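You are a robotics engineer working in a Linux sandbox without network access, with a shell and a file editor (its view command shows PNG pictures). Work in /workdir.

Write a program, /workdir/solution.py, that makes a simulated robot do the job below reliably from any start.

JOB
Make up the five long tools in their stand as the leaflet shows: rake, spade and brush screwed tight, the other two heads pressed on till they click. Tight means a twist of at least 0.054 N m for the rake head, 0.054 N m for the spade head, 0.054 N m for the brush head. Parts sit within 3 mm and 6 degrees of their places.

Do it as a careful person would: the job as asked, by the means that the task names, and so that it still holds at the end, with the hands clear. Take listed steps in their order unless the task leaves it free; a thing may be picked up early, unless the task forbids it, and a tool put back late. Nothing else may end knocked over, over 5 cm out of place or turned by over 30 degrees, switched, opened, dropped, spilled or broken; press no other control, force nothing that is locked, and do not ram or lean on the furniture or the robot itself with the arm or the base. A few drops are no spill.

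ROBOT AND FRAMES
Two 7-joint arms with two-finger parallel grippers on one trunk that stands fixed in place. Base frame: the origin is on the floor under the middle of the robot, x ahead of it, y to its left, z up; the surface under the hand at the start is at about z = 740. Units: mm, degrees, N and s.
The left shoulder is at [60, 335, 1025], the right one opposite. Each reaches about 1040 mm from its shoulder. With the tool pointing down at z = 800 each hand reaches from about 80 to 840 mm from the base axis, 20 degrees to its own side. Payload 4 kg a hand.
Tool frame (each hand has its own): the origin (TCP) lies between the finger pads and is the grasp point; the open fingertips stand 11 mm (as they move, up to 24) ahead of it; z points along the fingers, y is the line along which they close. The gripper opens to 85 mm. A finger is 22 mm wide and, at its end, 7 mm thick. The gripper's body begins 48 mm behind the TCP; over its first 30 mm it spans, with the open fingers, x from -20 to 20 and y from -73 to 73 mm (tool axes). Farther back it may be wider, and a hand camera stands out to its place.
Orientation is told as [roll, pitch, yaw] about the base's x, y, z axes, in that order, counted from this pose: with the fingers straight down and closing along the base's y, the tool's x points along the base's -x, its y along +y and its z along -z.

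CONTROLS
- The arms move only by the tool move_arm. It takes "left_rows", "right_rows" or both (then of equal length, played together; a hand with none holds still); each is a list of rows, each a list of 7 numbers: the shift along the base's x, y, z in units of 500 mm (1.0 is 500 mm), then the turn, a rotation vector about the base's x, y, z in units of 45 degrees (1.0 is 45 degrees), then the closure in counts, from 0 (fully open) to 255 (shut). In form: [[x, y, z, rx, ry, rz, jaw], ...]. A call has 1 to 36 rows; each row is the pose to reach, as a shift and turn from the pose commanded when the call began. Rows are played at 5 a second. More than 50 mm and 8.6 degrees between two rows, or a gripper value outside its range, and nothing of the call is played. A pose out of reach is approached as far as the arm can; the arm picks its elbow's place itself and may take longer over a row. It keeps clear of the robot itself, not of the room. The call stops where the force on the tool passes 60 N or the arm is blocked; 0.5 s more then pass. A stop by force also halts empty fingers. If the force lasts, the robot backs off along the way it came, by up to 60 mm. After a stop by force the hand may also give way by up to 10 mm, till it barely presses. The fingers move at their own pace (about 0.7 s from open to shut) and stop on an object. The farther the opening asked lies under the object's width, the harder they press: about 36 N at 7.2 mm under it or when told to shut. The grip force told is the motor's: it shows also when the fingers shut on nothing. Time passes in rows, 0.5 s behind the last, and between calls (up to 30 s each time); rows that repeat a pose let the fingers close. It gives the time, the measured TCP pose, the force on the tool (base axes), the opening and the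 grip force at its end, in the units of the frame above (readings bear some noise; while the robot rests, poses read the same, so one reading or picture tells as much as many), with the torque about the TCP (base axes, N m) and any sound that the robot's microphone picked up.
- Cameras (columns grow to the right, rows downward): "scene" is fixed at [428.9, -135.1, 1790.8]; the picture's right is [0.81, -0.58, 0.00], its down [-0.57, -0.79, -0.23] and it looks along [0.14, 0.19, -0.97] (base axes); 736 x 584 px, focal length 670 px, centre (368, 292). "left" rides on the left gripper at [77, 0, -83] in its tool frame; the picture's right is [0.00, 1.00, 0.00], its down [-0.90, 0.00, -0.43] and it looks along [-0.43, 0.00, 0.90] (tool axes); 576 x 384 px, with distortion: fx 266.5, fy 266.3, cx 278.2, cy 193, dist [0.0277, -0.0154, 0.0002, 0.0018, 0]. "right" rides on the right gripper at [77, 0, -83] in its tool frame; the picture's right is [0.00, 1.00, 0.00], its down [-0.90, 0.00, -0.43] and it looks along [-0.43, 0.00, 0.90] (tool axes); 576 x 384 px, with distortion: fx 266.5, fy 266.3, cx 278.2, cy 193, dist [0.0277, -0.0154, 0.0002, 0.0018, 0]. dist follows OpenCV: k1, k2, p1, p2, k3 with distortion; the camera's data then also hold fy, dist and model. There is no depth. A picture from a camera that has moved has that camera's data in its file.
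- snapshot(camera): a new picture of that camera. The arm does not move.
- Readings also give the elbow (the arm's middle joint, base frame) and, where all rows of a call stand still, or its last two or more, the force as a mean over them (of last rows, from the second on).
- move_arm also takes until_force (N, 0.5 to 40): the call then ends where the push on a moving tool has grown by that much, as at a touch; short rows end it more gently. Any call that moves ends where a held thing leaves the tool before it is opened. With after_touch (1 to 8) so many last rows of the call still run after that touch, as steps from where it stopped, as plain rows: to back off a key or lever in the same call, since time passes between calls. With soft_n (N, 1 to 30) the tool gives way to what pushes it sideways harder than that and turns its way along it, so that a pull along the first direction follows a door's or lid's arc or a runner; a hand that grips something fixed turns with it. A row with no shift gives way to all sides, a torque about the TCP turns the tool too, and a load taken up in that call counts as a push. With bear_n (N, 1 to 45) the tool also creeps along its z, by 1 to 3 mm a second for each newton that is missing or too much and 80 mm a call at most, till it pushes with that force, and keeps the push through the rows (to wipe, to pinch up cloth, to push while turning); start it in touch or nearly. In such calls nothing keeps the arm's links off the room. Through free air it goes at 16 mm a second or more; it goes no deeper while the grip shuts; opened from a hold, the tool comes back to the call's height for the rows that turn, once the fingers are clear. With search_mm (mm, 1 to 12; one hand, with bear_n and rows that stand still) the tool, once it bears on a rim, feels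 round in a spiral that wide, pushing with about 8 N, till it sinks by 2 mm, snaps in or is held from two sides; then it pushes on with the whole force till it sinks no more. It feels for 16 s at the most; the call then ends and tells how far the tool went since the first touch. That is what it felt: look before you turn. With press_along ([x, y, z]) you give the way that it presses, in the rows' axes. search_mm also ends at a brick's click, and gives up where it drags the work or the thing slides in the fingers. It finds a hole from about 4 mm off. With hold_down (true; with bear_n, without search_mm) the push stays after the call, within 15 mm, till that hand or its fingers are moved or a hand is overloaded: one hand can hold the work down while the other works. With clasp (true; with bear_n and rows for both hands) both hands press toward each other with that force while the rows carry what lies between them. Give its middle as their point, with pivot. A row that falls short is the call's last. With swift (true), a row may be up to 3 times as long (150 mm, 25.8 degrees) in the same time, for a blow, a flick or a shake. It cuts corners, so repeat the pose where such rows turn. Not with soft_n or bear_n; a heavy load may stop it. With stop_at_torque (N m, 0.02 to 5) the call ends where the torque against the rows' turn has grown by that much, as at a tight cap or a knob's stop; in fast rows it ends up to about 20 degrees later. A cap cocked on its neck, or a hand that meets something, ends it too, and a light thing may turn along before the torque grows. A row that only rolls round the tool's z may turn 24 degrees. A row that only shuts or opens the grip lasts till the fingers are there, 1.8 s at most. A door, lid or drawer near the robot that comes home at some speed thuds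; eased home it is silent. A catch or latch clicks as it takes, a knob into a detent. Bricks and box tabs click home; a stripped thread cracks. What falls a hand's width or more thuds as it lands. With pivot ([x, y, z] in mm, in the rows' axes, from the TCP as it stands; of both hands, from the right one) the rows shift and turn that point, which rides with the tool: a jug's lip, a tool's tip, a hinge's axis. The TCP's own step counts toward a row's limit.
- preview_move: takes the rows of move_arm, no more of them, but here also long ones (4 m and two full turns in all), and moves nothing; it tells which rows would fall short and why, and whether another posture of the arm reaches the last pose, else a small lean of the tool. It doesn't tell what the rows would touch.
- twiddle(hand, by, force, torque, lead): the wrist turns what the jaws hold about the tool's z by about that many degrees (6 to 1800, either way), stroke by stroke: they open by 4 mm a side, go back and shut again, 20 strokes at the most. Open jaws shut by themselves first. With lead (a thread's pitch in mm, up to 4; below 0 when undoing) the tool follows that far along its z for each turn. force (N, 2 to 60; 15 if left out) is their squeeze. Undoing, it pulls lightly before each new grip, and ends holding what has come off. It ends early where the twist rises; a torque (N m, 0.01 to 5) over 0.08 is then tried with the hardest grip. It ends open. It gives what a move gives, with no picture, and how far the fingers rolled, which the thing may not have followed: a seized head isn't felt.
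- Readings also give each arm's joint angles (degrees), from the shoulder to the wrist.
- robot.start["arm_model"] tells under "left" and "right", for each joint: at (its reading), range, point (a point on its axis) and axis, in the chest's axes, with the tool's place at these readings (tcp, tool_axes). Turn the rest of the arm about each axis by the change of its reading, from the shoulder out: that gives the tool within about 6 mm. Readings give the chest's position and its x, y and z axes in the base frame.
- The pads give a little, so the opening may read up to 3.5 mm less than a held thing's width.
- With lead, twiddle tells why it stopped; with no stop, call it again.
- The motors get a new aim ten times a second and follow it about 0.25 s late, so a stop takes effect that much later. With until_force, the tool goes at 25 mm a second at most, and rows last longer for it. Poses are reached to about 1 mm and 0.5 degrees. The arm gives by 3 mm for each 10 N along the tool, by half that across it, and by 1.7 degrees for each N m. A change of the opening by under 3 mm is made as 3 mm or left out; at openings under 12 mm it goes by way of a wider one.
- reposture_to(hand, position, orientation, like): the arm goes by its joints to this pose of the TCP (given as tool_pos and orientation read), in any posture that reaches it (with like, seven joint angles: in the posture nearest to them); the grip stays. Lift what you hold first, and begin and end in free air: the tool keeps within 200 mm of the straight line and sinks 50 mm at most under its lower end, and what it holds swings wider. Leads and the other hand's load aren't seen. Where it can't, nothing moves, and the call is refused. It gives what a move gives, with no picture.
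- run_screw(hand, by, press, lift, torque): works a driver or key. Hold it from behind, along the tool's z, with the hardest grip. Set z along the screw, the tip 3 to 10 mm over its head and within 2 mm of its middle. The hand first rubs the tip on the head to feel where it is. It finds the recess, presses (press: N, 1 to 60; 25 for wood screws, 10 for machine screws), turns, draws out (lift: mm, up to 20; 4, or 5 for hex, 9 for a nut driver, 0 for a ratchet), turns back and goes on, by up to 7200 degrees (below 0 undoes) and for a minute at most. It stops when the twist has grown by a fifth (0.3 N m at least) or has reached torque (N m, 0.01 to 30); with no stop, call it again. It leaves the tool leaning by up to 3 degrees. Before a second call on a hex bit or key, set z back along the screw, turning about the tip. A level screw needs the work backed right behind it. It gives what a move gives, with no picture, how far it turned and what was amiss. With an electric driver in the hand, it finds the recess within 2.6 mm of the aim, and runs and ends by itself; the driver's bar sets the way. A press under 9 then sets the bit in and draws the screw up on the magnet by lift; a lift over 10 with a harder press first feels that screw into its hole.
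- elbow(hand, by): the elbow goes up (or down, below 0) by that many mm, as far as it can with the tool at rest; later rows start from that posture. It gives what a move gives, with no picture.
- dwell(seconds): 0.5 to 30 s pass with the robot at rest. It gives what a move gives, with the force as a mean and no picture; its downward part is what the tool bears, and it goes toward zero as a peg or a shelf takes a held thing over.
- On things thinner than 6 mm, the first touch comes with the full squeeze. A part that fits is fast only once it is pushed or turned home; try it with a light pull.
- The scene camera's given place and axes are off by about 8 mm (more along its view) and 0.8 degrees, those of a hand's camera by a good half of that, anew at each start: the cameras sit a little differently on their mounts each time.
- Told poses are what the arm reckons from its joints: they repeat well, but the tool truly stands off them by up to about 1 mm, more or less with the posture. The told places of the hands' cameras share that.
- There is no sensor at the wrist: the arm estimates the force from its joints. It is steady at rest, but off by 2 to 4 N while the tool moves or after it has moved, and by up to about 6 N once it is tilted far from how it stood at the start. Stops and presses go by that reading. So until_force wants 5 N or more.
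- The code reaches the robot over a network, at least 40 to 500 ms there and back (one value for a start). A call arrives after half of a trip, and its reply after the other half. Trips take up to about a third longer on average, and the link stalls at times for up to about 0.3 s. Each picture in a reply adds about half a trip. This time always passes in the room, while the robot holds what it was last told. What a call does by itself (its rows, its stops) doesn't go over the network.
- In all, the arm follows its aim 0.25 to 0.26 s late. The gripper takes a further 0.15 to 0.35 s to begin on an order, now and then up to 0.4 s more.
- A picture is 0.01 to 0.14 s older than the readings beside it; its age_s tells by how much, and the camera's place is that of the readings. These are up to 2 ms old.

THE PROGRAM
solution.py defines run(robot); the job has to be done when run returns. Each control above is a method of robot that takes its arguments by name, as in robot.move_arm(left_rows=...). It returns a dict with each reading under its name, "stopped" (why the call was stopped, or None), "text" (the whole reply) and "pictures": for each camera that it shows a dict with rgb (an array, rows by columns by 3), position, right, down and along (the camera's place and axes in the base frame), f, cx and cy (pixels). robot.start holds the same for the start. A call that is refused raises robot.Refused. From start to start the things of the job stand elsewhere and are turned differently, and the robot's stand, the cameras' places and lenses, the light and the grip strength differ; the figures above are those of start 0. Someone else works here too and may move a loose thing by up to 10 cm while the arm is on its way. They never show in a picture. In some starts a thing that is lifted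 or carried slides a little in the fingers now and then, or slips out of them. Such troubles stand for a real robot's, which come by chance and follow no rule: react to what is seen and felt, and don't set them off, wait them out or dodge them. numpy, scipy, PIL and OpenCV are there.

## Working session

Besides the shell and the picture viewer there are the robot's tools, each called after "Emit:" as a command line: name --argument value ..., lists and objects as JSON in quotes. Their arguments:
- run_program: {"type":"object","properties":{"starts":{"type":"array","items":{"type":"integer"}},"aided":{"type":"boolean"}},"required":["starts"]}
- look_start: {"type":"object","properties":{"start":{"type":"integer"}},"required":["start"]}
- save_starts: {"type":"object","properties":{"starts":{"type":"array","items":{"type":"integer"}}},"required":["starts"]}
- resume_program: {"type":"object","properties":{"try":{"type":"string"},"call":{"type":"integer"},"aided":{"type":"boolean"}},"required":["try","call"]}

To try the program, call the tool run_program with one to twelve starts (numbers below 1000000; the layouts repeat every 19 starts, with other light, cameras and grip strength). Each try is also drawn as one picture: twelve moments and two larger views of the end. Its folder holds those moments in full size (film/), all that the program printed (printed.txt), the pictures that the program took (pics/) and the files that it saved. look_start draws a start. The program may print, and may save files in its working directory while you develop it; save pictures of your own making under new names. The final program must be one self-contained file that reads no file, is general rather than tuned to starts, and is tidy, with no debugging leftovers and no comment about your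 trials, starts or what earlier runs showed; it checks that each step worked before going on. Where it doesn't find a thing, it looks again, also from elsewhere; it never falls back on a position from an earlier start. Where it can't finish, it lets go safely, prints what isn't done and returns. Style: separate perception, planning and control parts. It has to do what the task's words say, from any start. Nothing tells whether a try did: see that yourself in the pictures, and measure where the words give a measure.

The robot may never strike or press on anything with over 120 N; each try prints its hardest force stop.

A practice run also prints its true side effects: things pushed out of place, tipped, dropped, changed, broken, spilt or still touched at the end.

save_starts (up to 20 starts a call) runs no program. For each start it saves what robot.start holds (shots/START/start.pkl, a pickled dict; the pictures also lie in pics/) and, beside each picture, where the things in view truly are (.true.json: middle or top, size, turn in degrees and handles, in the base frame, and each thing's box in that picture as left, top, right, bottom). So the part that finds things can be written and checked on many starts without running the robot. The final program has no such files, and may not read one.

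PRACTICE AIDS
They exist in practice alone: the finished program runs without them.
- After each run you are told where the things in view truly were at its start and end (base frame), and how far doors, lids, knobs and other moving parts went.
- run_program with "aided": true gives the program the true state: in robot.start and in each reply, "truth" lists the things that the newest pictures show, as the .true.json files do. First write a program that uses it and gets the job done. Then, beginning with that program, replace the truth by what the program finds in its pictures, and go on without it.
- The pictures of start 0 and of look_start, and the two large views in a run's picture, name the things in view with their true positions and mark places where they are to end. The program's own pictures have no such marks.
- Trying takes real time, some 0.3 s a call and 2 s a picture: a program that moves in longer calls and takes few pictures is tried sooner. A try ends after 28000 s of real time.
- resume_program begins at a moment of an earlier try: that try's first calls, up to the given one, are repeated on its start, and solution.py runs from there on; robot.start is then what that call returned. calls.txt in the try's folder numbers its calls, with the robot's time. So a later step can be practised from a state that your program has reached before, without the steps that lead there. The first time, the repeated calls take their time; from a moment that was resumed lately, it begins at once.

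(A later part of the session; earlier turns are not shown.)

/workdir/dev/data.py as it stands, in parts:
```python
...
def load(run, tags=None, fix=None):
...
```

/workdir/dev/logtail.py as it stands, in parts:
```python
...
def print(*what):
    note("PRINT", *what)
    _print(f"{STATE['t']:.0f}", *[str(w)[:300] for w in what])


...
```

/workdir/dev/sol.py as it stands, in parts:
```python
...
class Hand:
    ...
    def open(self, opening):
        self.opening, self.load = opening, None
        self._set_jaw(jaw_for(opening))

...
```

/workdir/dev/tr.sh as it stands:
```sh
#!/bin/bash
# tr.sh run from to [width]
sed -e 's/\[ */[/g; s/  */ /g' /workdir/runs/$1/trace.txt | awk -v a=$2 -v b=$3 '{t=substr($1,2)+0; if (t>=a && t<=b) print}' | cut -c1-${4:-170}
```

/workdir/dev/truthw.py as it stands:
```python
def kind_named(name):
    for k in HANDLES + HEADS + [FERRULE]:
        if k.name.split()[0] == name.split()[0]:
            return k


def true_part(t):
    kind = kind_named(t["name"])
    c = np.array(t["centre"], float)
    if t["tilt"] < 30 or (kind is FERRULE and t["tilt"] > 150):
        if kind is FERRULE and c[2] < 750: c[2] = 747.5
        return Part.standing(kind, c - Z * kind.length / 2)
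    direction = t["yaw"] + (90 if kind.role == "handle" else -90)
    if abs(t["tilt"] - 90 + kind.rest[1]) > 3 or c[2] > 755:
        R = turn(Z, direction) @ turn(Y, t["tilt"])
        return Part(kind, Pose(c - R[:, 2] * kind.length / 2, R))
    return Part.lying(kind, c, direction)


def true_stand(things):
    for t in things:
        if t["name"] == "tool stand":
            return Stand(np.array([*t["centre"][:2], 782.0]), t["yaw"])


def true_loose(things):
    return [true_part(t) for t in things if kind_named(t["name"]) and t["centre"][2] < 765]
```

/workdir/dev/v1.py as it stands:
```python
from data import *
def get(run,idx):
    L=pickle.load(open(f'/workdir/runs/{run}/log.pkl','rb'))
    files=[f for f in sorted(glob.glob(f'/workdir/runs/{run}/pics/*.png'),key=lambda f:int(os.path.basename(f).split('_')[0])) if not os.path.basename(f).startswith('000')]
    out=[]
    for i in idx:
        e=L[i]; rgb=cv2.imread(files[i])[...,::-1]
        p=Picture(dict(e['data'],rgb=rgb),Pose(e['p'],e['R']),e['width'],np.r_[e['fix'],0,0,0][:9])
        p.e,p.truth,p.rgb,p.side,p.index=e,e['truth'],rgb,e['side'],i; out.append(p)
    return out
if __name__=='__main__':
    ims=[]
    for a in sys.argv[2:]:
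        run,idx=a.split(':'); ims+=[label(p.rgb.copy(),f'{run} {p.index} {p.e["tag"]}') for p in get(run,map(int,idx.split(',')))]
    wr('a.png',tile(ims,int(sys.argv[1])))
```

View /workdir/dev/a.png

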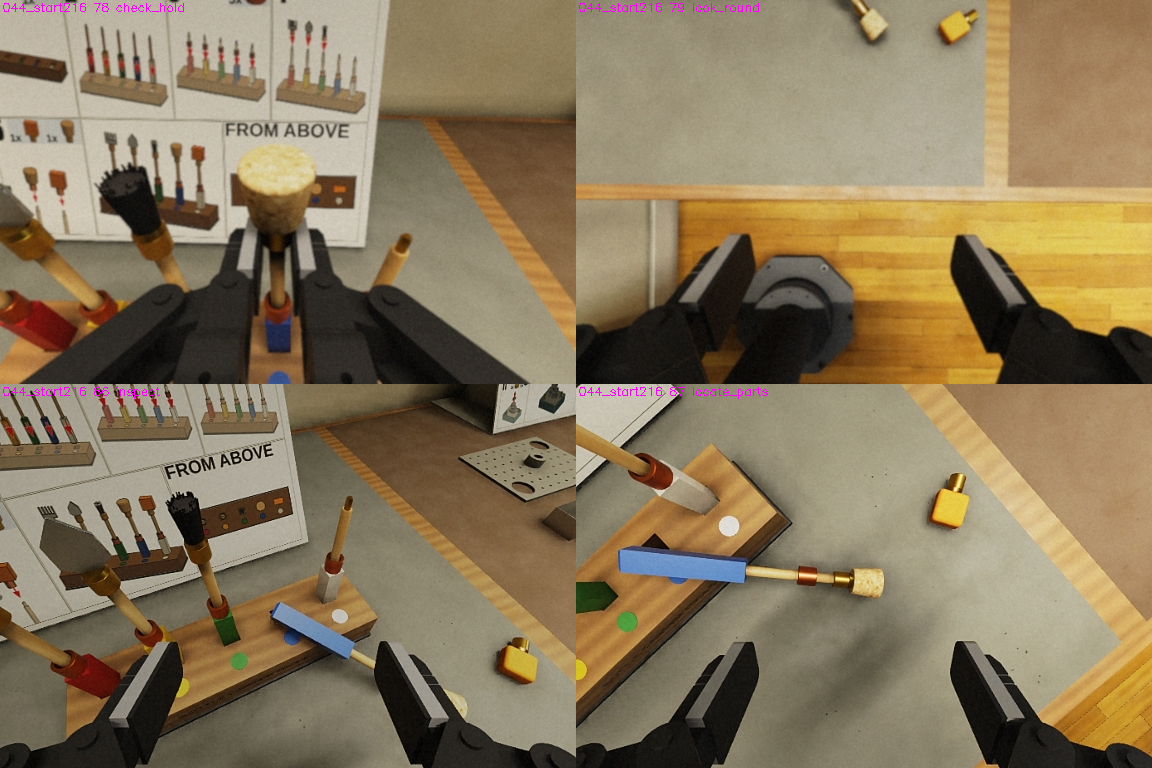

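```bash
cd /workdir/dev; ./tr.sh 044_start222 1930 2330 190 | head -70; echo; cat ../runs/044_start222/printed.txt | head -20
```

```text
[1935s c1011 p121] sink -> of 30.0 at 13.0 N: tcp [716.3 170.2 907.9] f [1.2 -0.6 1. ] w 14.0 base z 895.3
[1936s c1013 p122] refit_held q 0.51 moved [-0.1 1.4 -0. ] 0.0deg w 14.0 err [-19.7 1. 2.1] tilt 92
[1941s c1017 p122] sink -> of 30.0 at 13.0 N: tcp [714.4 166.4 907.7] f [1.3 -0.1 0.5] w 14.0 base z 895.0
[1942s c1019 p123] refit_held q 0.47 moved [0.3 -1. 0.2] 0.0deg w 14.0 err [-20.5 2.1 2.4] tilt 92
[1948s c1023 p123] sink -> of 30.0 at 13.0 N: tcp [714.3 170.3 908. ] f [2.1 -1.1 0.7] w 14.0 base z 895.6
[1949s c1025 p124] refit_held q 0.51 moved [-0.2 1. -0.1] 0.0deg w 14.0 err [-20.7 1.6 2.3] tilt 92
[1954s c1029 p124] sink -> of 30.0 at 13.0 N: tcp [719.3 168.4 907.4] f [1.6 -0.6 -0.9] w 14.0 base z 894.7
[1955s c1031 p125] refit_held q 0.47 moved [-0.4 -0.7 -0.3] 0.0deg w 14.0 err [-21. 1.8 2.3] tilt 95
[1961s c1035 p125] sink -> of 30.0 at 13.0 N: tcp [711. 168.1 907.9] f [1.5 -0.7 1.6] w 14.0 base z 894.8
[1962s c1037 p126] refit_held q 0.51 moved [-1.3 0.6 -0.9] 0.0deg w 14.0 err [-21.1 0.9 0.5] tilt 95
[1970s c1043 p127] refit_held q 0.37 moved [0.9 0.5 0.6] 0.0deg w 14.0 err [-18.2 0.9 10.5] tilt 122
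[1970s c1043 p127] refit_stand err [-1.1 0.1] z 782.0 yaw -0.3
[1981s c1051 p127] sink -> of 30.0 at 13.0 N: tcp [717.5 168.2 907.6] f [1.2 -0.4 0.3] w 14.0 base z 894.0
[1982s c1053 p128] refit_held q 0.44 moved [-1.1 -0.9 -0.7] 0.0deg w 14.0 err [-21.8 2.3 -0.1] tilt 94
[1989s c1057 p128] sink -> of 30.0 at 13.0 N: tcp [718.7 168.1 907.5] f [1.6 -1.5 -0.3] w 14.0 base z 892.8
[1990s c1059 p129] refit_held q 0.45 moved [-0.3 0.8 -0.2] 0.0deg w 14.0 err [-21.7 1.5 0.5] tilt 94
[1998s c1066 p129] sink -> of 30.0 at 13.0 N: tcp [715.3 167.8 907.6] f [2. -1.7 0.3] w 14.0 base z 892.6
[1999s c1068 p130] refit_held q 0.46 moved [0.5 -0.8 0.3] 0.0deg w 14.0 err [-21.8 2. 0.1] tilt 94
[2004s c1072 p130] sink -> of 30.0 at 13.0 N: tcp [718.1 165.5 911.7] f [1.4 -0.3 -1.2] w 14.0 base z 897.2
[2006s c1074 p131] refit_held q 0.44 moved [5. -2. 3.4] 0.0deg w 14.0 err [-17.7 3.7 5.2] tilt 94
[2008s c1076 p131] sink -> of 14.2 at 13.0 N: tcp [718.5 165.5 911.7] f [1.2 -0.4 -0.4] w 14.0 base z 902.2
[2011s c1078 p131] heard thud
[2013s c1079 p131] square_up 
[2021s c1084 p132] refit_stand none
[2041s c1092 p133] refit_stand err [-1.2 0.6] z 782.3 yaw -0.4
[2041s c1092 p133] refit_seated q 0.19 h -7.9 f 43.0 true err [-222.3 -123.7 175.3] tilt 90 yaw 68
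[2052s c1097 p134] refit_stand err [-1. 0.4] z 782.1 yaw -0.3
[2052s c1097 p134] refit_seated q 0.17 h 3.4 f -1.3 true err [-222.2 -123.8 175.1] tilt 90 yaw 68
[2060s c1101 p135] refit_stand err [-0.9 0.4] z 782.0 yaw -0.3
[2060s c1101 p135] refit_seated q 0.12 h -4.5 f -4.4 true err [-222.1 -123.9 175. ] tilt 90 yaw 68
[2060s c1101 p135] PRINT Setback: the wiper is not on its stud.
[2060s c1101 p135] take_stock cpu 39
[2095s c1124 p141] refit_stand err [-0.5 -0. ] z 781.8 yaw -0.3
[2102s c1128 p142] refit_stand none
[2122s c1136 p143] refit_stand err [-0.8 0.5] z 782.2 yaw -0.3
[2122s c1136 p143] refit_seated q 0.20 h -7.4 f 49.1 true err [-222. -123.8 175.2] tilt 90 yaw 68
[2134s c1141 p144] refit_stand err [-1.1 0.2] z 781.9 yaw -0.3
[2134s c1141 p144] refit_seated q 0.17 h 4.2 f 0.0 true err [-222.4 -124.1 174.9] tilt 90 yaw 68
[2141s c1145 p145] refit_stand err [-1.4 0.3] z 782.2 yaw -0.3
[2141s c1145 p145] refit_seated q 0.13 h -6.3 f 9.6 true err [-222.7 -124. 175.2] tilt 90 yaw 68
[2141s c1145 p145] find_parts 1/1 wip:0.36(WRONG)
[2165s c1152 p147] find_parts 1/1 wip:0.30(WRONG)
[2165s c1152 p147] make_up wiper 4 cpu 69
[2165s c1152 p147] pick wiper [458. 380. 751.] left [0.0, 0.0, 11.0, 0.0, 1.0, 2.0, 0.0] 
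[2191s c1157 p148] refit_loose q 0.33 moved [-2.9 1.9 0. ] err [-496. 88.6 3.5] tilt 90
[2200s c1163 p148] PRINT Setback: the fingers did not get the wiper as they should.
[2200s c1163 p148] take_stock cpu 70
[2239s c1189 p154] refit_stand err [-0.5 0. ] z 781.6 yaw -0.2
[2247s c1193 p155] refit_stand none
[2267s c1201 p156] refit_stand err [-0.6 0.2] z 782.1 yaw -0.3
[2267s c1201 p156] refit_seated q 0.19 h -7.9 f 42.9 true err [-221.9 -124.1 175.1] tilt 90 yaw 68
[2278s c1206 p157] refit_stand err [-1.4 0.4] z 782.2 yaw -0.2
[2278s c1206 p157] refit_seated q 0.17 h 4.1 f -3.0 true err [-222.9 -123.9 175.2] tilt 90 yaw 68
[2286s c1210 p158] refit_stand err [-1.4 0.1] z 782.2 yaw -0.3
[2286s c1210 p158] refit_seated q 0.14 h -6.4 f 9.5 true err [-222.7 -124.2 175.2] tilt 90 yaw 68
[2286s c1210 p158] find_parts 1/1 wip:0.36(WRONG)
[2309s c1217 p160] find_parts 0/1 

429 Setback: the fingers did not get the ferrule as they should.
1042 Setback: the spade has tipped in the fingers.
1156 Setback: the spade has tipped in the fingers.
2060 Setback: the wiper is not on its stud.
2200 Setback: the fingers did not get the wiper as they should.
2423 Setback: the wiper is nowhere to be seen.
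2665 Setback: the wiper is nowhere to be seen.
2949 Setback: the wiper is nowhere to be seen.
3194 Setback: the wiper is nowhere to be seen.
3194 Giving up.
3228 Not done: the wiper at the white dot.
3228 end, cpu 465, 246 pictures
```

```bash
cd /workdir/dev; cat ../runs/044_start219/printed.txt | head; grep -n -i "spade" ../runs/044_start219/trace.txt | sed -e 's/\[ */[/g; s/  */ /g' | cut -c1-150 | head -30
```

```text
437 Setback: the left arm was stopped on its way.
698 Setback: the left arm was stopped on its way.
1942 All five tools are made up.
1942 end, cpu 39, 111 pictures
14:[172s c92 p14] pick spade [792. 4. 745.] right [180.0, 25.0, 11.0, -15.0, 3.0, 0.0, 0.0] 
195:[1133s c652 p83] make_up spade 1 cpu 32
196:[1133s c652 p83] pick spade [560. -149. 745.] right [0.0, 0.0, 6.0, 0.0, 1.0, 0.0, 0.0] 
198:[1160s c669 p84] fit spade 1 
209:[1203s c698 p88] twist spade 45.0 -0.012
210:[1242s c709 p88] twist spade 360.0 0.013
211:[1251s c714 p88] twist spade 405.0 0.018
212:[1289s c725 p88] twist spade 720.0 -0.007
213:[1297s c730 p88] twist spade 765.0 0.023
214:[1335s c741 p88] twist spade 1080.0 0.105
215:[1344s c746 p88] twist spade 1125.0 0.006
216:[1382s c757 p88] twist spade 1440.0 -0.021
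217:[1390s c762 p88] twist spade 1485.0 0.013
218:[1399s c767 p88] twist spade 1530.0 0.198
219:[1407s c772 p88] twist spade 1575.0 -0.016
220:[1415s c777 p88] twist spade 1620.0 0.057
221:[1424s c782 p88] twist spade 1665.0 0.182
222:[1432s c787 p88] twist spade 1710.0 -0.02
223:[1440s c792 p88] twist spade 1755.0 0.209
224:[1448s c797 p88] twist spade 1800.0 0.205
```

```bash
cd /workdir/dev; ./tr.sh 044_start222 1830 1936 190 | head -30; echo; ./tr.sh 044_start219 1130 1205 190;  ./tr.sh 044_start219 1448 1500 190; python v1.py 3 044_start222:116,117,118,119,120,126 044_start219:83,84,85
```

```text
[1836s c939 p111] refit_held q 0.56 moved [0.7 2.8 0.4] 0.0deg w 14.0 err [1.2 -0.2 -1.4] tilt 20
[1836s c939 p111] refit_stand err [-0.8 0.1] z 781.8 yaw -0.2
[1845s c945 p111] sink -> of 30.0 at 13.0 N: tcp [715.2 115.8 906.1] f [0.8 -0.3 -0.2] w 14.0 base z 903.1
[1846s c947 p112] refit_held q 0.46 moved [-0.6 -0.9 -0.3] 0.0deg w 14.0 err [1.1 1.2 -1.4] tilt 2
[1849s c949 p112] sink -> of 14.8 at 13.0 N: tcp [715. 115.9 906.2] f [1.5 -0.2 -1.6] w 14.0 base z 902.7
[1854s c952 p112] press 
[1860s c956 p113] refit_stand err [-1.8 0.4] z 782.1 yaw -0.2
[1860s c956 p113] refit_seated q 0.58 h 1.1 f 0.0 true err [-0.5 1.1 -0.9] tilt 2 yaw -89
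[1869s c960 p113] heard snap
[1869s c960 p113] sink -> of 51.4 at 28.0 N: tcp [713.1 114.8 956.9] f [2.4 -1.9 1.7] w 0.0
[1876s c966 p114] refit_stand err [-1.4 0.4] z 782.2 yaw -0.1
[1876s c966 p114] refit_seated q 0.62 h 0.0 f 0.0 true err [-1.2 0.1 0.2] tilt 0 yaw -90
[1876s c966 p114] make_up wiper 4 cpu 36
[1876s c966 p114] pick wiper [604. -124. 748.] right [0.0, 0.0, 6.0, 0.0, 1.0, 0.0, 0.0] 
[1884s c971 p115] refit_loose q 0.67 moved [0.5 0.3 0. ] err [1.1 0.9 0. ] tilt 90
[1890s c976 p115] fit wiper 4 
[1891s c978 p116] refit_held q 0.65 moved [1.1 -0.5 0.6] 0.0deg w 14.0 err [0.2 0.9 -0.9] tilt 90
[1899s c982 p117] refit_held q 0.38 moved [-8.5 0.1 -4.6] 0.0deg w 14.0 err [-16.6 0.2 9.6] tilt 106
[1899s c982 p117] refit_stand err [-1. -0.] z 781.6 yaw -0.2
[1908s c987 p117] sink -> of 30.0 at 13.0 N: tcp [715.2 167.6 909.8] f [1.7 -1.4 -0.1] w 14.0 base z 898.9
[1909s c989 p118] refit_held q 0.49 moved [-2. -1.6 -1.3] 0.0deg w 14.0 err [-19.9 2. 1.8] tilt 91
[1915s c993 p118] sink -> of 30.0 at 13.0 N: tcp [717.5 168.5 908.2] f [2.4 -1.1 1.1] w 14.0 base z 895.3
[1916s c995 p119] refit_held q 0.48 moved [-0.3 0.3 -0.2] 0.0deg w 14.0 err [-19.9 1.6 2. ] tilt 91
[1921s c999 p119] sink -> of 30.0 at 13.0 N: tcp [713.1 167.8 908.1] f [2.5 -1.1 0. ] w 14.0 base z 894.9
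[1922s c1001 p120] refit_held q 0.51 moved [0.7 -0.3 0.4] 0.0deg w 14.0 err [-19.7 2. 1.6] tilt 91
[1928s c1005 p120] sink -> of 30.0 at 13.0 N: tcp [716.3 166.5 908. ] f [1.2 -1.5 0.4] w 14.0 base z 895.4
[1929s c1007 p121] refit_held q 0.45 moved [-0.1 -0.8 -0.1] 0.0deg w 14.0 err [-20.5 3.3 2.3] tilt 92
[1935s c1011 p121] sink -> of 30.0 at 13.0 N: tcp [716.3 170.2 907.9] f [1.2 -0.6 1. ] w 14.0 base z 895.3
[1936s c1013 p122] refit_held q 0.51 moved [-0.1 1.4 -0. ] 0.0deg w 14.0 err [-19.7 1. 2.1] tilt 92

[1133s c652 p83] refit_stand err [0.6 0.8] z 781.6 yaw -0.0
[1133s c652 p83] refit_seated q 0.56 h 0.3 f 2.6 true err [0.7 0.9 -0.4] tilt 0 yaw 0
[1133s c652 p83] make_up spade 1 cpu 32
[1133s c652 p83] pick spade [560. -149. 745.] right [0.0, 0.0, 6.0, 0.0, 1.0, 0.0, 0.0] 
[1151s c661 p84] refit_loose q 0.72 moved [-0.1 -0.2 0. ] err [0.4 0.8 -0.2] tilt 99
[1160s c669 p84] fit spade 1 
[1161s c671 p85] refit_held q 0.47 moved [0.5 -0.6 0.3] 0.8deg w 14.0 err [1.3 0.2 6.4] tilt 118
[1170s c676 p86] refit_held q 0.56 moved [-0.4 0.1 -0.2] 2.2deg w 14.0 err [-4.1 0.2 4. ] tilt 56
[1170s c676 p86] refit_stand err [1. 0.3] z 781.9 yaw 0.0
[1177s c680 p86] sink -> of 20.0 at 6.0 N: tcp [688.5 208.6 904.8] f [3. 1.9 0.1] w 14.0 base z 904.4
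[1178s c682 p87] refit_held q 0.51 moved [0.4 0.6 0.2] 12.4deg w 14.0 err [-5.1 -0.4 1.7] tilt 18
[1181s c683 p87] sink -> of 16.9 at 13.0 N: tcp [688.9 209. 904.4] f [4. 1.2 1. ] w 14.0 base z 904.6
[1185s c686 p87] screw 
[1185s c686 p87] reach_round 
[1190s c690 p88] refit_stand err [1. 0.4] z 782.1 yaw 0.1
[1190s c690 p88] refit_seated q 0.62 h 7.8 f -11.0 true err [-8.1 -0.4 -2.9] tilt 22 yaw -5
[1203s c698 p88] twist spade 45.0 -0.012
[1448s c797 p88] twist spade 1800.0 0.205
[1457s c803 p89] refit_stand err [1. 0.4] z 782.2 yaw 0.1
[1457s c803 p89] refit_seated q 0.59 h 0.1 f 84.5 true err [-0. 0.5 0.2] tilt 0 yaw 84
[1479s c811 p90] refit_stand err [0.6 0.8] z 781.8 yaw -0.0
[1479s c811 p90] refit_seated q 0.62 h 0.7 f 83.3 true err [-0.3 0.9 -0.2] tilt 0 yaw 84
[1479s c811 p90] make_up brush 2 cpu 35
[1479s c811 p90] pick brush [465. -156. 747.] right [0.0, 0.0, 6.0, 0.0, 0.0, 0.0, 0.0] 
[1496s c819 p91] refit_loose q 0.65 moved [-0.2 -0.3 0. ] err [0.2 0.2 0.1] tilt 89
```

View /workdir/dev/a.png

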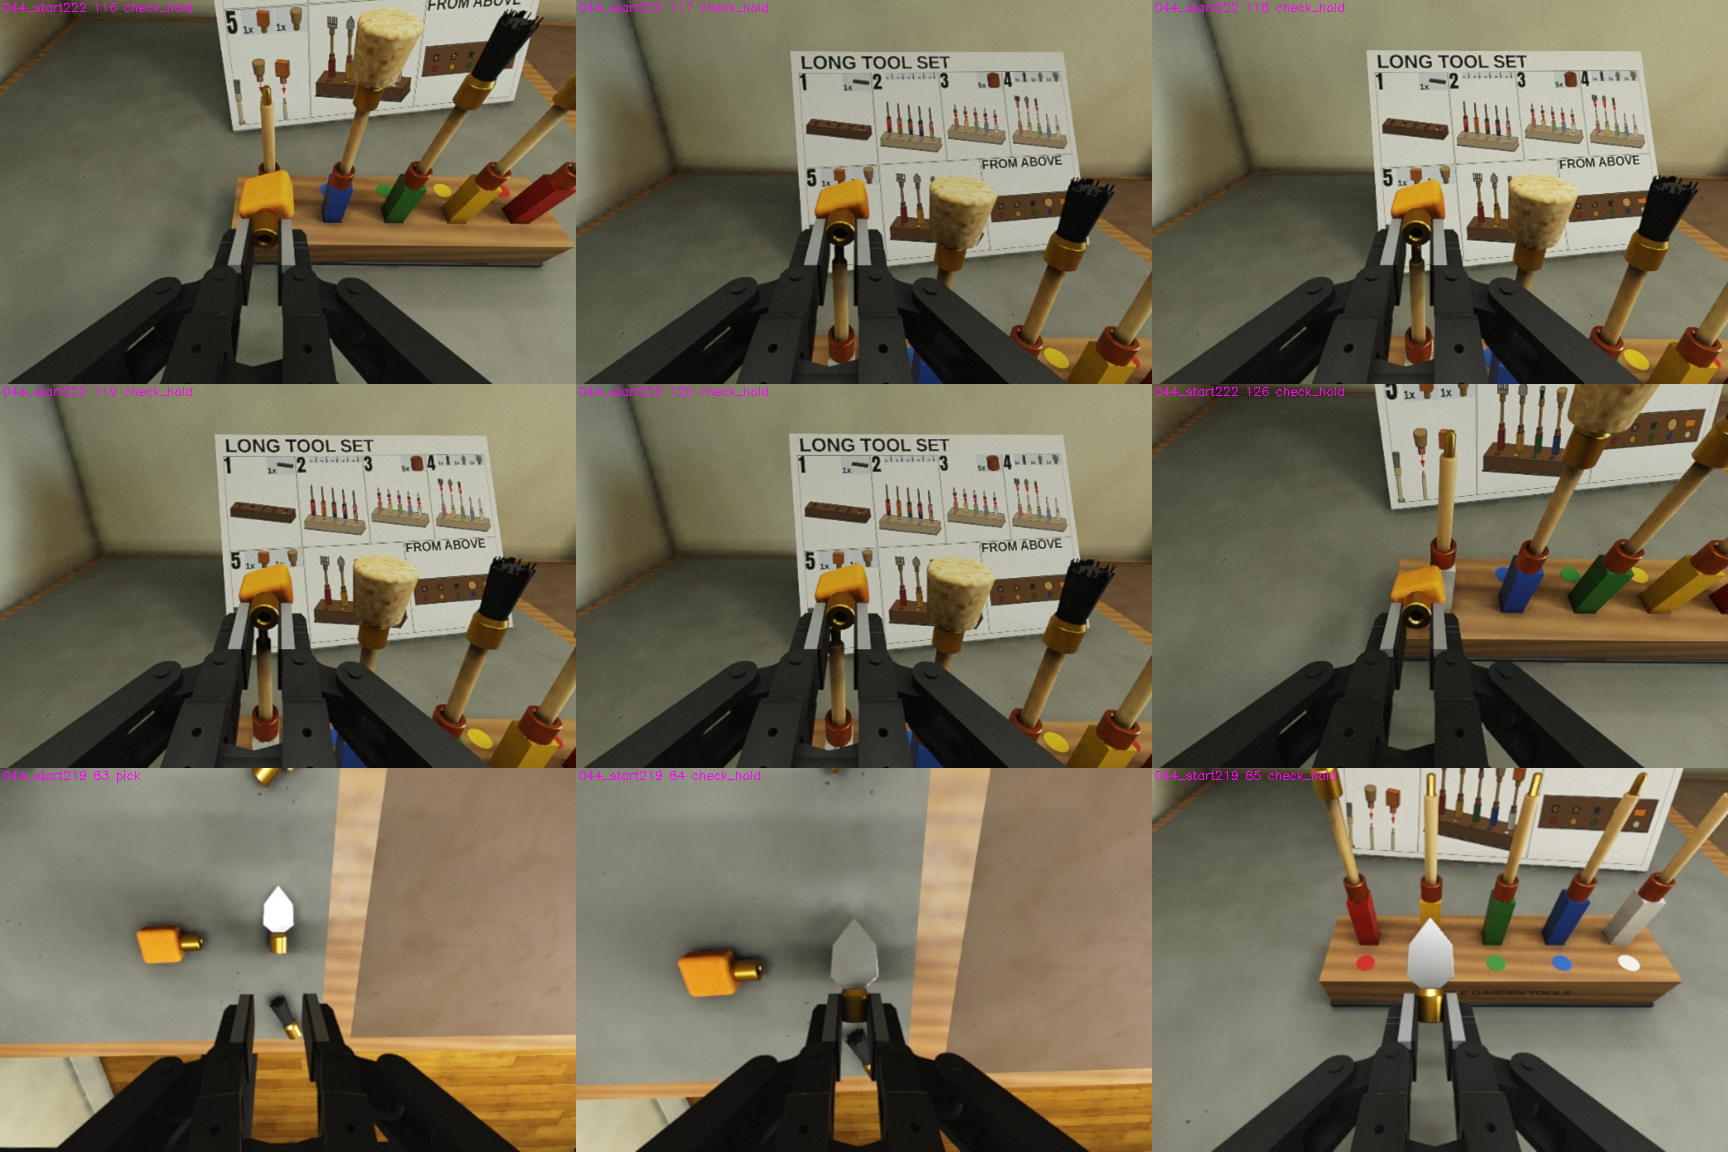

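```bash
cd /workdir/dev; cat data.py; cat logtail.py | head -80; ls ../runs | sed 's/_start.*//' | uniq -c | tail -22 | tr '\n' ' '
```

```text
from sol import *
import sol, pickle, glob, os, sys, time
exec(open('/workdir/dev/truthw.py').read())
def undump(d):
    return None if d is None else Part([k for k in HANDLES+HEADS+[FERRULE] if k.name==d[0]][0], Pose(d[1], d[2]))
def load(run, tags=None, fix=None):
    L=pickle.load(open(f'{run}/log.pkl','rb'))
    files=[f for f in sorted(glob.glob(f'{run}/pics/*.png'),key=lambda f:int(os.path.basename(f).split('_')[0])) if not os.path.basename(f).startswith('000')]
    out=[]
    for i,(e,f) in enumerate(zip(L,files)):
        if 'data' not in e or (tags and e['tag'] not in tags): continue
        rgb=cv2.imread(f)[...,::-1]
        p=Picture(dict(e['data'],rgb=rgb),Pose(e['p'],e['R']),e['width'],np.r_[e['fix'] if fix is None else fix[e['side']],0,0,0][:9])
        p.e,p.truth,p.rgb,p.side,p.file,p.index=e,e['truth'],rgb,e['side'],f,i
        out.append(p)
    return out
def things(pics): return list({(t['name'],tuple(t['centre'])):t for p in pics for t in p.truth}.values())
def rgb_of(tone): return (np.exp(tone)-16).clip(0,255).astype(np.uint8)
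def wr(name,im): cv2.imwrite('/workdir/dev/'+name,np.ascontiguousarray(im[...,::-1]))
def patch(p,c,yaw,w,h,res):
    a=np.arange(-w/2,w/2,res);b=np.arange(-h/2,h/2,res)
    P=Pose(np.array(c,float),turn(Z,yaw)).world(np.stack(np.broadcast_arrays(a[None,:],-b[:,None],0.0),-1))
    t,ok=p.sample(P);return rgb_of(t),ok
def tile(ims,cols):
    H=max(i.shape[0] for i in ims);W=max(i.shape[1] for i in ims);rows=-(-len(ims)//cols)
    M=np.zeros((rows*H,cols*W,3),np.uint8)
    for k,i in enumerate(ims): M[k//cols*H:k//cols*H+i.shape[0],k%cols*W:k%cols*W+i.shape[1]]=i
    return M
def label(im,text,sc=0.4):
    im=np.ascontiguousarray(im);cv2.putText(im,str(text),(2,11),0,sc,(255,0,255),1);return im
def world_of(p):
    e=p.e
    return World(*e['limits'],stand=None if e['stand'] is None else Stand(*e['stand']),loose=[undump(d) for d in e['loose']],fitted=set(e['fitted']))
def calls(run,a,b,side):
    C=pickle.load(open(f'/workdir/runs/{run}/calls.pkl','rb'))[0]
    for i in range(a-1,b):
        c=C[i]; r=c.get('reply',{})
        if c['name']=='snapshot' or not r: print(i+1,c['name']); continue
        print(i+1,c['name'][:4],r['time_s'],*[r[f'{side}_{k}'] for k in ('tool_pos','gripper_width','wrist_force')],(r['stopped'] or '')[:50],r.get('heard') or '')
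import pickle, sys, time, traceback, json
LOG, CALLS, STATE, SNAPS = [], [], {"t": 0.0}, []
_T0 = time.process_time()
_TRACE = open("trace.txt", "w")
_print = print


def note(*what):
    _print(f"[{STATE['t']:.0f}s c{len(CALLS)} p{len(LOG)}]", *what, file=_TRACE, flush=True)


def print(*what):
    note("PRINT", *what)
    _print(f"{STATE['t']:.0f}", *[str(w)[:300] for w in what])


def dump(part):
    return None if part is None else (part.kind.name, part.pose.p, part.pose.R)


class Spy:
    def __init__(self, robot):
        self.robot, self.start, self.Refused = robot, robot.start, robot.Refused

    def __getattr__(self, name):
        def call(**k):
            try:
                reply = getattr(self.robot, name)(**k)
            except self.Refused as e:
                CALLS.append(dict(name=name, args=k, refused=str(e)))
                note("   refused", name, str(e)[:200])
                raise
            STATE["t"], STATE["reply"] = reply.get("time_s", STATE["t"]), reply
            CALLS.append(dict(name=name, args=k, reply={a: b for a, b in reply.items() if a not in ("pictures", "truth")}))
            if reply.get("heard"): note("   heard", reply["heard"])
            if reply.get("stopped") and "until_force" not in k: note("   STOPPED", name, reply["stopped"])
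            return reply
        return call


_picture0 = Hand.picture


def _picture(self):
    pic = _picture0(self)
    reply = STATE["reply"]
    data = reply["pictures"][self.side]
    pic.truth = reply.get("truth", [])
    names = [f.name for f in traceback.extract_stack()[:-1] if not f.name.startswith("<") and f.name not in ("look", "looks", "g")]
    f, w = sys._getframe(1), STATE["job"].world
    LOG.append(dict(tag=names[-1], side=self.side, data={k: v for k, v in data.items() if k != "rgb"}, p=self.pose.p - self.fix[6:], R=self.pose.R,
                    width=self.width, truth=pic.truth, fix=self.fix, load=dump(self.load), task=STATE.get("task"), call=len(CALLS),
                    part=dump(f.f_locals.get("part")) if isinstance(f.f_locals.get("part"), Part) else None,
                    loose=[dump(p) for p in w.loose], fitted=set(w.fitted),
                    stand=None if w.stand is None else (w.stand.top, w.stand.yaw), limits=(w.front, w.wall, w.border, w.leaflet)))
    return pic


Hand.picture = _picture


def snap():
    job = STATE["job"]; w = job.world
    SNAPS.append(dict(call=len(CALLS), loose=[dump(p) for p in w.loose], fitted=set(w.fitted), stand=(w.stand.top, w.stand.yaw),
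                      limits=(w.front, w.wall, w.border, w.leaflet), done=[(k.name, s) for k, s in job.done], busy=job.busy and job.busy.side,
                      hands={h.side: dict(jaw=h.jaw, opening=h.opening, fix=h.fix) for h in job.hands}))


def traced(cls, name, show=lambda *a: "", after=None):
    f = getattr(cls, name)
    def g(self, *a, **k):
        if name == "make_up": STATE["task"] = (a[0].name, a[1]); snap()
        if show: note(name, show(*a), f"cpu {time.process_time() - _T0:.0f}" if name in ("make_up", "take_stock", "clear_the_way") else "")
        r = f(self, *a, **k)
        if after: note("  ", name, "->", after(self, r, *a))
        return r
    setattr(cls, name, g)


def nearest(part, truth):
      1 023       4 024       8 025       8 026       1 027       8 028       6 029       9 030       1 031       1 032       1 033       1 034       1 035       1 036       1 037       1 038       1 039       1 040       6 041      10 042      12 043      12 044 
```

```bash
cd /workdir; cat src/s1_picture.py
```

```text
# ======================================================================================================
# Perception: pictures, and the outlines of things in them
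# ======================================================================================================

class Picture:
    """A picture of a hand's camera. The nine numbers of `fix` correct the camera's told place on the hand (mm),
    its told axes (degrees), and the told place of the hand itself (mm)."""

    def __init__(self, data, tool, opening, fix):
        self.tone = np.log(np.asarray(data["rgb"], np.float32) + 16.0)  # a colour cast only shifts these values
        self.told_tool, self.opening = tool, opening
        self.focal = np.array([data["f"], data.get("fy", data["f"])])
        self.centre, self.lens = np.array([data["cx"], data["cy"]]), np.array(data.get("dist", np.zeros(5)), float)
        axes = Rotation.from_matrix(np.array([data["right"], data["down"], data["along"]]).T).as_matrix()
        self.told = Pose(np.array(data["position"], float), axes)
        self.correct(fix)

    def correct(self, fix):
        """Sets the camera's place, and marks what the fingers hide from there."""
        self.eye, self.tool = self.corrected(fix).shifted(fix[6:]), self.told_tool.shifted(fix[6:])
        self.clear = np.ones(self.tone.shape[:2], np.float32)
        margin = 0.5 if self.opening < 40.0 else 2.5 if np.any(fix) else 7.0
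        self.clear = self.behind([self.tool.world(corners) for corners in finger_bodies(self.opening)], margin).clear

    def corrected(self, fix):
        return Pose(self.told.world(fix[:3]), self.told.R @ Rotation.from_rotvec(fix[3:6], degrees=True).as_matrix())

    def behind(self, bodies, margin=2.0):
        """The same picture, less what some convex bodies (arrays of corners) hide."""
        rest = copy(self)
        rest.clear = self.clear.copy()
        for corners in bodies:
            corners = np.linspace(corners, corners[:, None], 5).reshape(-1, 3) if len(corners) < 20 else corners
            local = self.eye.local(corners)
            corners = corners[local[:, 2] > np.abs(local[:, :2]).max(axis=1) / 1.5]
            if len(corners) > 2:
                hull = cv2.convexHull(self.project(corners).round().astype(np.int32))
                cv2.fillConvexPoly(rest.clear, hull, 0)
                cv2.polylines(rest.clear, [hull], True, 0, 1 + round(2 * margin / self.pixel_size(corners.mean(axis=0))))
        return rest

    def project(self, points, eye=None):
        local = (eye or self.eye).local(points)
        x, y = np.moveaxis((local[..., :2] / np.maximum(local[..., 2:], 1.0)).clip(-1.5, 1.5), -1, 0)
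        k1, k2, p1, p2, k3 = self.lens
        r2 = x * x + y * y
        gain = 1 + r2 * (k1 + r2 * (k2 + r2 * k3))
        bent = [x * gain + 2 * p1 * x * y + p2 * (r2 + 2 * x * x), y * gain + p1 * (r2 + 2 * y * y) + 2 * p2 * x * y]
        return np.stack(bent, -1) * self.focal + self.centre

    def pixel_size(self, point):
        return max(self.eye.local(point)[2], 30.0) / self.focal[0]

    def read(self, pixels):
        """The tones at a table of pixels, and whether each is in plain view."""
        pixels = np.asarray(pixels, np.float32)
        return (cv2.remap(self.tone, pixels, None, cv2.INTER_LINEAR, borderMode=cv2.BORDER_REPLICATE),
                cv2.remap(self.clear, pixels, None, cv2.INTER_LINEAR) > 0.99)

    def sample(self, points):
        return self.read(self.project(points))

    def grey(self, stand):
        """The tone of the mat round the stand."""
        points = grid(np.arange(-220.0, 130.0, 8.0), np.arange(-270.0, 400.0, 8.0), TABLE) + stand.top * [1, 1, 0]
        tones, seen = self.behind([stand_corners(stand)]).sample(points)
        tones = tones[seen] if seen.sum() > 30 else self.tone[::8, ::8].reshape(-1, 3)
        warmth = tones[:, 0] - tones[:, 2]
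        return np.median(tones[warmth <= np.percentile(warmth, 15) + 0.15], axis=0)


def grid(xs, ys, z):
    return np.stack(np.broadcast_arrays(xs[:, None], ys[None, :], z), -1)


def shifted(image, di, dj):
    """An image whose element [i, j] is the given one's [i + di, j + dj]."""
    return np.roll(image, (-round(di), -round(dj)), (0, 1))


def box(x, y, low, high):
    return np.array([[i * x, j * y, z] for i in (-1, 1) for j in (-1, 1) for z in (low, high)], float)


def turned_body(*rings):
    """The corners of a round body, from its (length along, radius) pairs."""
    return np.array([r * heading(a) + s * Z for s, r in rings for a in range(0, 360, 15)])


def finger_bodies(opening):
    """The fingers and their links as convex bodies in the tool's frame."""
    h, tip = opening / 2, fingertip(opening)
    knee, heel = finger_links(opening)
    finger = [np.r_[box(11.0, 3.5, tip - 1.0, tip) + (h + 3.5) * Y, box(11.0, 6.5, tip - 38.0, tip - 9.0) + (h + 6.5) * Y],
              np.r_[box(19.0, 8.0, tip - 52.0, tip - 37.0) + (h + 8.0) * Y, box(19.0, 8.0, -85.0, -75.0) + 13.0 * Y],
              np.r_[box(14.5, 7.5, -7.5, 9.0) + [0.0, *knee], box(14.5, 7.5, -7.5, 7.5) + [0.0, *heel]]]
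    return [body * [1, side, 1] for body in finger for side in (-1, 1)]


def stand_corners(stand):
    return stand.pose.world(box(*STAND_HALF, -STAND_HEIGHT, 0.0))


@lru_cache(maxsize=None)
def bodies_of(kind):
    """A part as convex bodies: (material, corners in the part's frame)."""
    if kind.role == "handle":
        return [(COLOURS[kind.slot], box(8.0, 8.0, 0.0, GRIP_LENGTH)),
                ("wood", turned_body((GRIP_LENGTH, SHAFT_RADIUS), (SHAFT_END - 3.0, SHAFT_RADIUS), (SHAFT_END, 3.3))),
                ("brass", turned_body((SHAFT_END, STUD_RADIUS), (kind.length - 1.5, STUD_RADIUS), (kind.length, 1.2)))]
    if kind is FERRULE:
        return [("copper", turned_body((0.0, 8.0), (15.0, 8.0))),
                ("bore", turned_body((15.0, 5.3))), ("bore", turned_body((0.0, 5.3)))]
    blade = np.array([[x, side * y, s] for s, y in ((17, 6.5), (22.5, 11.5), (38.5, 11.2), (52, 0))
                      for side in (-1, 1) for x in (-0.9, 0.9)])
    sponge = np.concatenate([box(8.0, 10.5, 20.5, 42.5), box(4.5, 14.0, 20.5, 42.5), box(4.5, 10.5, 17.0, 46.0),
                             box(6.6, 12.6, 18.4, 44.6), box(7.0, 13.0, 20.5, 42.5), box(7.0, 10.5, 18.0, 45.0)])
    bulk = {RAKE: [("steel", box(1.5, 14.0, 17.0, 27.0))]
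            + [("tine", box(1.2, 1.2, 27.0, 44.0) + y * Y) for y in np.linspace(-12.8, 12.8, 5)],
            SPADE: [("steel", blade)],
            BRUSH: [("bristle", turned_body((17.0, 5.5), (40.0, 7.5)))],
            TAMPER: [("cork", turned_body((17.0, 10.6), (41.0, 13.5), (42.0, 12.5)))],
            WIPER: [("sponge", sponge)]}[kind]
    return [("brass", turned_body((0.0, SOCKET_RADIUS), (SOCKET_LENGTH, SOCKET_RADIUS), (17.0, 5.5)))] + bulk


def bodies_at(part):
    return [(material, part.pose.world(corners)) for material, corners in bodies_of(part.kind)]


def corners_of(parts):
    return [corners for part in parts for _, corners in bodies_at(part)]


def tool_corners(world):
    """What stands up out of the stand."""
    return [np.maximum(corners, [-np.inf, -np.inf, world.stand.top[2]]) for corners in corners_of(world.in_stand())]


# Next to the mat's grey: the range of lightness, of red less green, and of green less blue.
MATERIALS = {
    "red": ((-1.4, 0.5), (0.35, 1.3), (-0.15, 0.15)),
    "yellow": ((-0.9, 0.5), (-0.03, 0.3), (0.5, 1.5)),
    "green": ((-1.4, 0.45), (-0.8, -0.2), (0.12, 0.75)),
    "blue": ((-1.3, 0.45), (-0.65, -0.13), (-0.8, -0.27)),
    "white": ((-0.3, 1.0), (-0.08, 0.05), (-0.2, 0.03)),
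    "wood": ((-0.3, 0.6), (0.02, 0.2), (0.12, 0.42)),
    "brass": ((-1.3, 0.45), (0.08, 0.47), (0.3, 1.2)),
    "copper": ((-1.45, 0.3), (0.28, 0.9), (0.12, 0.75)),
    "bore": ((-2.0, -0.85), (0.15, 0.8), (-0.07, 0.35)),
    "steel": ((-0.3, 0.9), (-0.07, 0.05), (-0.2, 0.04)),
    "tine": ((-0.6, 0.8), (-0.07, 0.07), (-0.2, 0.05)),
    "bristle": ((-1.7, -0.65), (-0.03, 0.12), (-0.12, 0.08)),
    "cork": ((-0.45, 0.6), (-0.02, 0.26), (0.1, 0.48)),
    "sponge": ((-0.9, 0.35), (0.08, 0.6), (0.6, 1.3)),
}
SHADES = np.array([[1 / 3, 1, 0], [1 / 3, -1, 1], [1 / 3, 0, -1]], np.float32)


def likeness(tones, ranges):
    """How well tones, taken from the mat's, suit a material's ranges: 0 to 1."""
    ranges = np.asarray(ranges, np.float32)
    shades = tones @ SHADES
    out = np.maximum(np.maximum(ranges[..., 0] - shades, shades - ranges[..., 1]), 0) / np.float32([0.3, 0.12, 0.14])
    return np.exp(-np.square(out).sum(-1))


def edginess(step):
    """How clear an edge a step in tone makes: 0 to 1."""
    size = np.sqrt(np.square(step).mean(-1))
    return size / (size + 0.2)


@dataclass(frozen=True, eq=False)
class Outline:
    """Points on the edges that an eye sees, their outward directions, points well inside, and the material there."""
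    points: np.ndarray
    outward: np.ndarray
    inner: np.ndarray
    ranges: np.ndarray

    @staticmethod
    def of(bodies, eye, spacing):
        centre = np.mean([corners.mean(axis=0) for _, corners in bodies], axis=0)
        distance, view = np.linalg.norm(centre - eye), unit(centre - eye)
        plane = np.linalg.svd(view[None])[2][1:]

        def flat(points):
            return (points - eye) @ plane.T * (distance / ((points - eye) @ view))[:, None]

        nearer, columns = [], []
        for material, corners in sorted(bodies, key=lambda body: np.linalg.norm(body[1].mean(axis=0) - eye)):
            ring = corners[cv2.convexHull(flat(corners).astype(np.float32), returnPoints=False)[:, 0]]
            ring = np.r_[ring, ring[:1]]
            starts, sides = flat(ring)[:-1], np.diff(flat(ring), axis=0)
            lengths = np.linalg.norm(sides, axis=1) + 1e-9
            normals = sides[:, ::-1] * [1, -1] / lengths[:, None]
            ends = np.cumsum(lengths)
            along = np.arange(spacing / 2, ends[-1], spacing)
            side = np.searchsorted(ends, along)
            points = ring[side + 1] + (ring[side] - ring[side + 1]) * ((ends[side] - along) / lengths[side])[:, None]
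            shown = np.ones(len(points), bool)
            for other_starts, other_normals in nearer:
                shown &= ((flat(points)[:, None] - other_starts) * other_normals).sum(-1).max(axis=1) > 0.3
            nearer.append((starts, normals))
            outward = normals[side] @ plane
            depth = np.minimum(((flat(points) - flat(corners).mean(axis=0)) * normals[side]).sum(-1), 3.5)
            ranges = np.broadcast_to(MATERIALS[material], (len(points), 3, 2))
            columns.append([column[shown] for column in (points, outward, points - depth[:, None] * outward, ranges)])
        return Outline(*(np.concatenate(column) for column in zip(*columns)))

    @property
    def weights(self):
        """The few points at the ends of a long thing count more than the many along its sides."""
        return np.square(self.outward @ self.outward.T).mean(axis=1) ** -0.7

    def across(self, picture):
        return unit(picture.project(self.points + 0.1 * self.outward) - picture.project(self.points))

    def match(self, picture, grey, move):
        """For each of a batch of motions: how well each point lies on an edge of its colour, and how much it counts."""
        pixels, across = picture.project(move(self.points)), self.across(picture)
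        (inside, seen), (outside, also_seen) = picture.read(pixels - across), picture.read(pixels + across)
        colour = 1.0 if grey is None else likeness(picture.sample(move(self.inner))[0] - grey, self.ranges)
        return edginess(inside - outside) * (0.3 + 0.7 * colour), (seen & also_seen) * self.weights

    def gaps(self, picture, move):
        """For a batch of like motions: how many pixels each point lies from the edge next to it, and how sure that is."""
        pixels, across, steps = picture.project(move(self.points)), self.across(picture), np.linspace(-2.5, 2.5, 11)
        tones, seen = picture.read(pixels[0] + steps[:, None, None] * across)
        slopes = np.square(np.square(np.diff(np.exp(tones), axis=0)).sum(-1)) + 1e-6
        edge = (steps[1:] - 0.25) @ slopes / slopes.sum(axis=0)
        return ((pixels - pixels[0]) * across).sum(-1) - edge, seen.all(axis=0) * edginess(tones[2] - tones[-3]) ** 2


def search(score, spans, steps, finest):
    """The best offsets within some spans: a grid of the given steps first, then finer ones round the best."""
    steps = np.array(steps, float)
    axes = [np.arange(-np.ceil(span / step), np.ceil(span / step) + 1) for span, step in zip(spans, steps)]
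    offsets = np.stack(np.meshgrid(*axes, indexing="ij"), -1).reshape(-1, len(steps)) * steps
    around = np.stack(np.meshgrid(*[(0, -1, 1)] * len(steps), indexing="ij"), -1).reshape(-1, len(steps))
    best = offsets[np.argmax(score(offsets))]
    for _ in range(25):
        choice = np.argmax(score(best + around * steps / 2))
        best = best + around[choice] * steps / 2
        if choice == 0:
            steps = steps / 2
        if steps[0] <= finest:
            break
    return best
```

```bash
cd /workdir/dev; sed -n 80,140p logtail.py; cat > t80.py <<'EOF'
from data import *
L=pickle.load(open('/workdir/runs/044_start222/log.pkl','rb'))
print([t for t in L[118]['truth'] if 'wiper' in t['name']], L[118]['load'])
EOF
python t80.py
```

```text
def nearest(part, truth):
    ts = [t for t in truth if t["name"].split()[0] == part.kind.name.split()[0]]
    if not ts: return "no truth"
    t = min(ts, key=lambda t: np.linalg.norm(t["centre"] - part.middle))
    return f"err {(part.middle - t['centre']).round(1)} tilt {t['tilt']}"


def yaw_of(kind, truth):
    ts = {t["name"].split()[0]: t for t in truth}
    return f"yaw {wrap(2 * (ts[kind.name]['yaw'] - ts['tool']['yaw'])) / 2:.0f}" if kind.name in ts and "tool" in ts and kind.role == "head" else ""


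def seen_by(name, show):
    f = globals()[name]
    def g(*a, **k):
        r = f(*a, **k)
        note("    ", name, show(r, *a))
        return r
    globals()[name] = g


def stand_err(stand, truth):
    ts = [t for t in truth if t["name"] == "tool stand"]
    return "none" if stand is None else "" if not ts else f"err {(stand.top[:2] - ts[0]['centre'][:2]).round(1)} z {stand.top[2]:.1f} yaw {wrap(stand.yaw - ts[0]['yaw']):.1f}"


seen_by("refit_loose", lambda r, pic, w, part: f"q {r[0]:.2f} moved {(r[1].middle - part.middle).round(1)} {nearest(r[1], pic.truth)}")
seen_by("refit_held", lambda r, pic, held: f"q {r[0]:.2f} moved {(r[1].pose.p - held.pose.p).round(1)} {np.linalg.norm(held.pose.way_to(r[1].pose)[1]):.1f}deg w {pic.opening} {nearest(r[1].carried_to(pic.tool), pic.truth)}")
seen_by("refit_stand", lambda r, pics, w: stand_err(r, [t for pic in pics for t in pic.truth]))
seen_by("refit_seated", lambda r, pic, w, kind, slot: f"q {r[0]:.2f} h {r[1].height:.1f} f {r[1].facing:.1f} true {nearest(w.stand.seated(kind, slot), pic.truth)} {yaw_of(kind, pic.truth)}")
seen_by("calibrate", lambda r, pics, stand: "none" if r is None else f"{len(pics)} pics fix {r[0].round(1)} {stand_err(r[1], pics[-1].truth)}")
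seen_by("find_limits", lambda w, *a: f"front {w.front} wall {w.wall} border {w.border} leaflet {w.leaflet[0].round()} {w.leaflet[1:]}")
seen_by("find_parts", lambda r, pics, w, wanted, fallen: f"{len(r)}/{len(wanted)} " + " ".join(
    f"{p.kind.name[:3]}:{q:.2f}" + ("" if min([np.linalg.norm(p.middle - t['centre']) for pic in pics for t in pic.truth if t['name'][:3] == p.kind.name[:3]] or [0]) < 8 else "(WRONG)") for q, p in r))
traced(Job, "make_up", lambda kind, slot: f"{kind.name} {slot}")
traced(Job, "fit", lambda hand, kind, slot: f"{kind.name} {slot}")
traced(Job, "pick", lambda part, hand, grasp, *a: f"{part.kind.name} {part.middle.round()} {hand.side} {np.round(list(vars(grasp.style).values())).tolist()}")
for _name in ("put_down", "square_up", "reach_round", "screw", "press", "survey", "take_stock", "clear_the_way", "finish"):
    traced(Job, _name)
traced(Hand, "sink", None, lambda h, r, depth, force, *a: f"of {depth:.1f} at {force} N: tcp {h.pose.p.round(1)} f {h.force} w {h.width}"
       + ("" if h.load is None else f" base z {h.load.carried_to(h.pose).pose.p[2]:.1f}"))
_twist0 = Hand.twist_about


def _twist(self, axis):
    t = _twist0(self, axis)
    if self.jaw < 250:
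        job = STATE["job"]; note("twist", job.step[0].name, job.turned[job.step[0]], round(STATE["twist"] - t, 3))
    STATE["twist"] = t
    return t


Hand.twist_about = _twist
_swing0 = Hand.swing


def _swing(self, q):
    ok = _swing0(self, q)
    if ok and np.abs(self.q - q).max() > 15: note("   other posture", self.side, self.q.round(), q.round())
    return ok

[{'name': 'wiper head', 'centre': [750.0, 169.0, 916.0], 'size': [28.0, 16.0, 46.0], 'yaw': 92.0, 'tilt': 91, 'foot_top_z': [904.0, 929.0]}] ('wiper', array([-12.96440844,  -1.99284849,  12.8865996 ]), array([[ 1.89189849e-16, -7.48478865e-17,  1.00000000e+00],
       [-2.45207811e-18, -1.00000000e+00,  1.01455025e-16],
       [ 1.00000000e+00,  5.27934341e-18, -2.19583614e-16]]))
```

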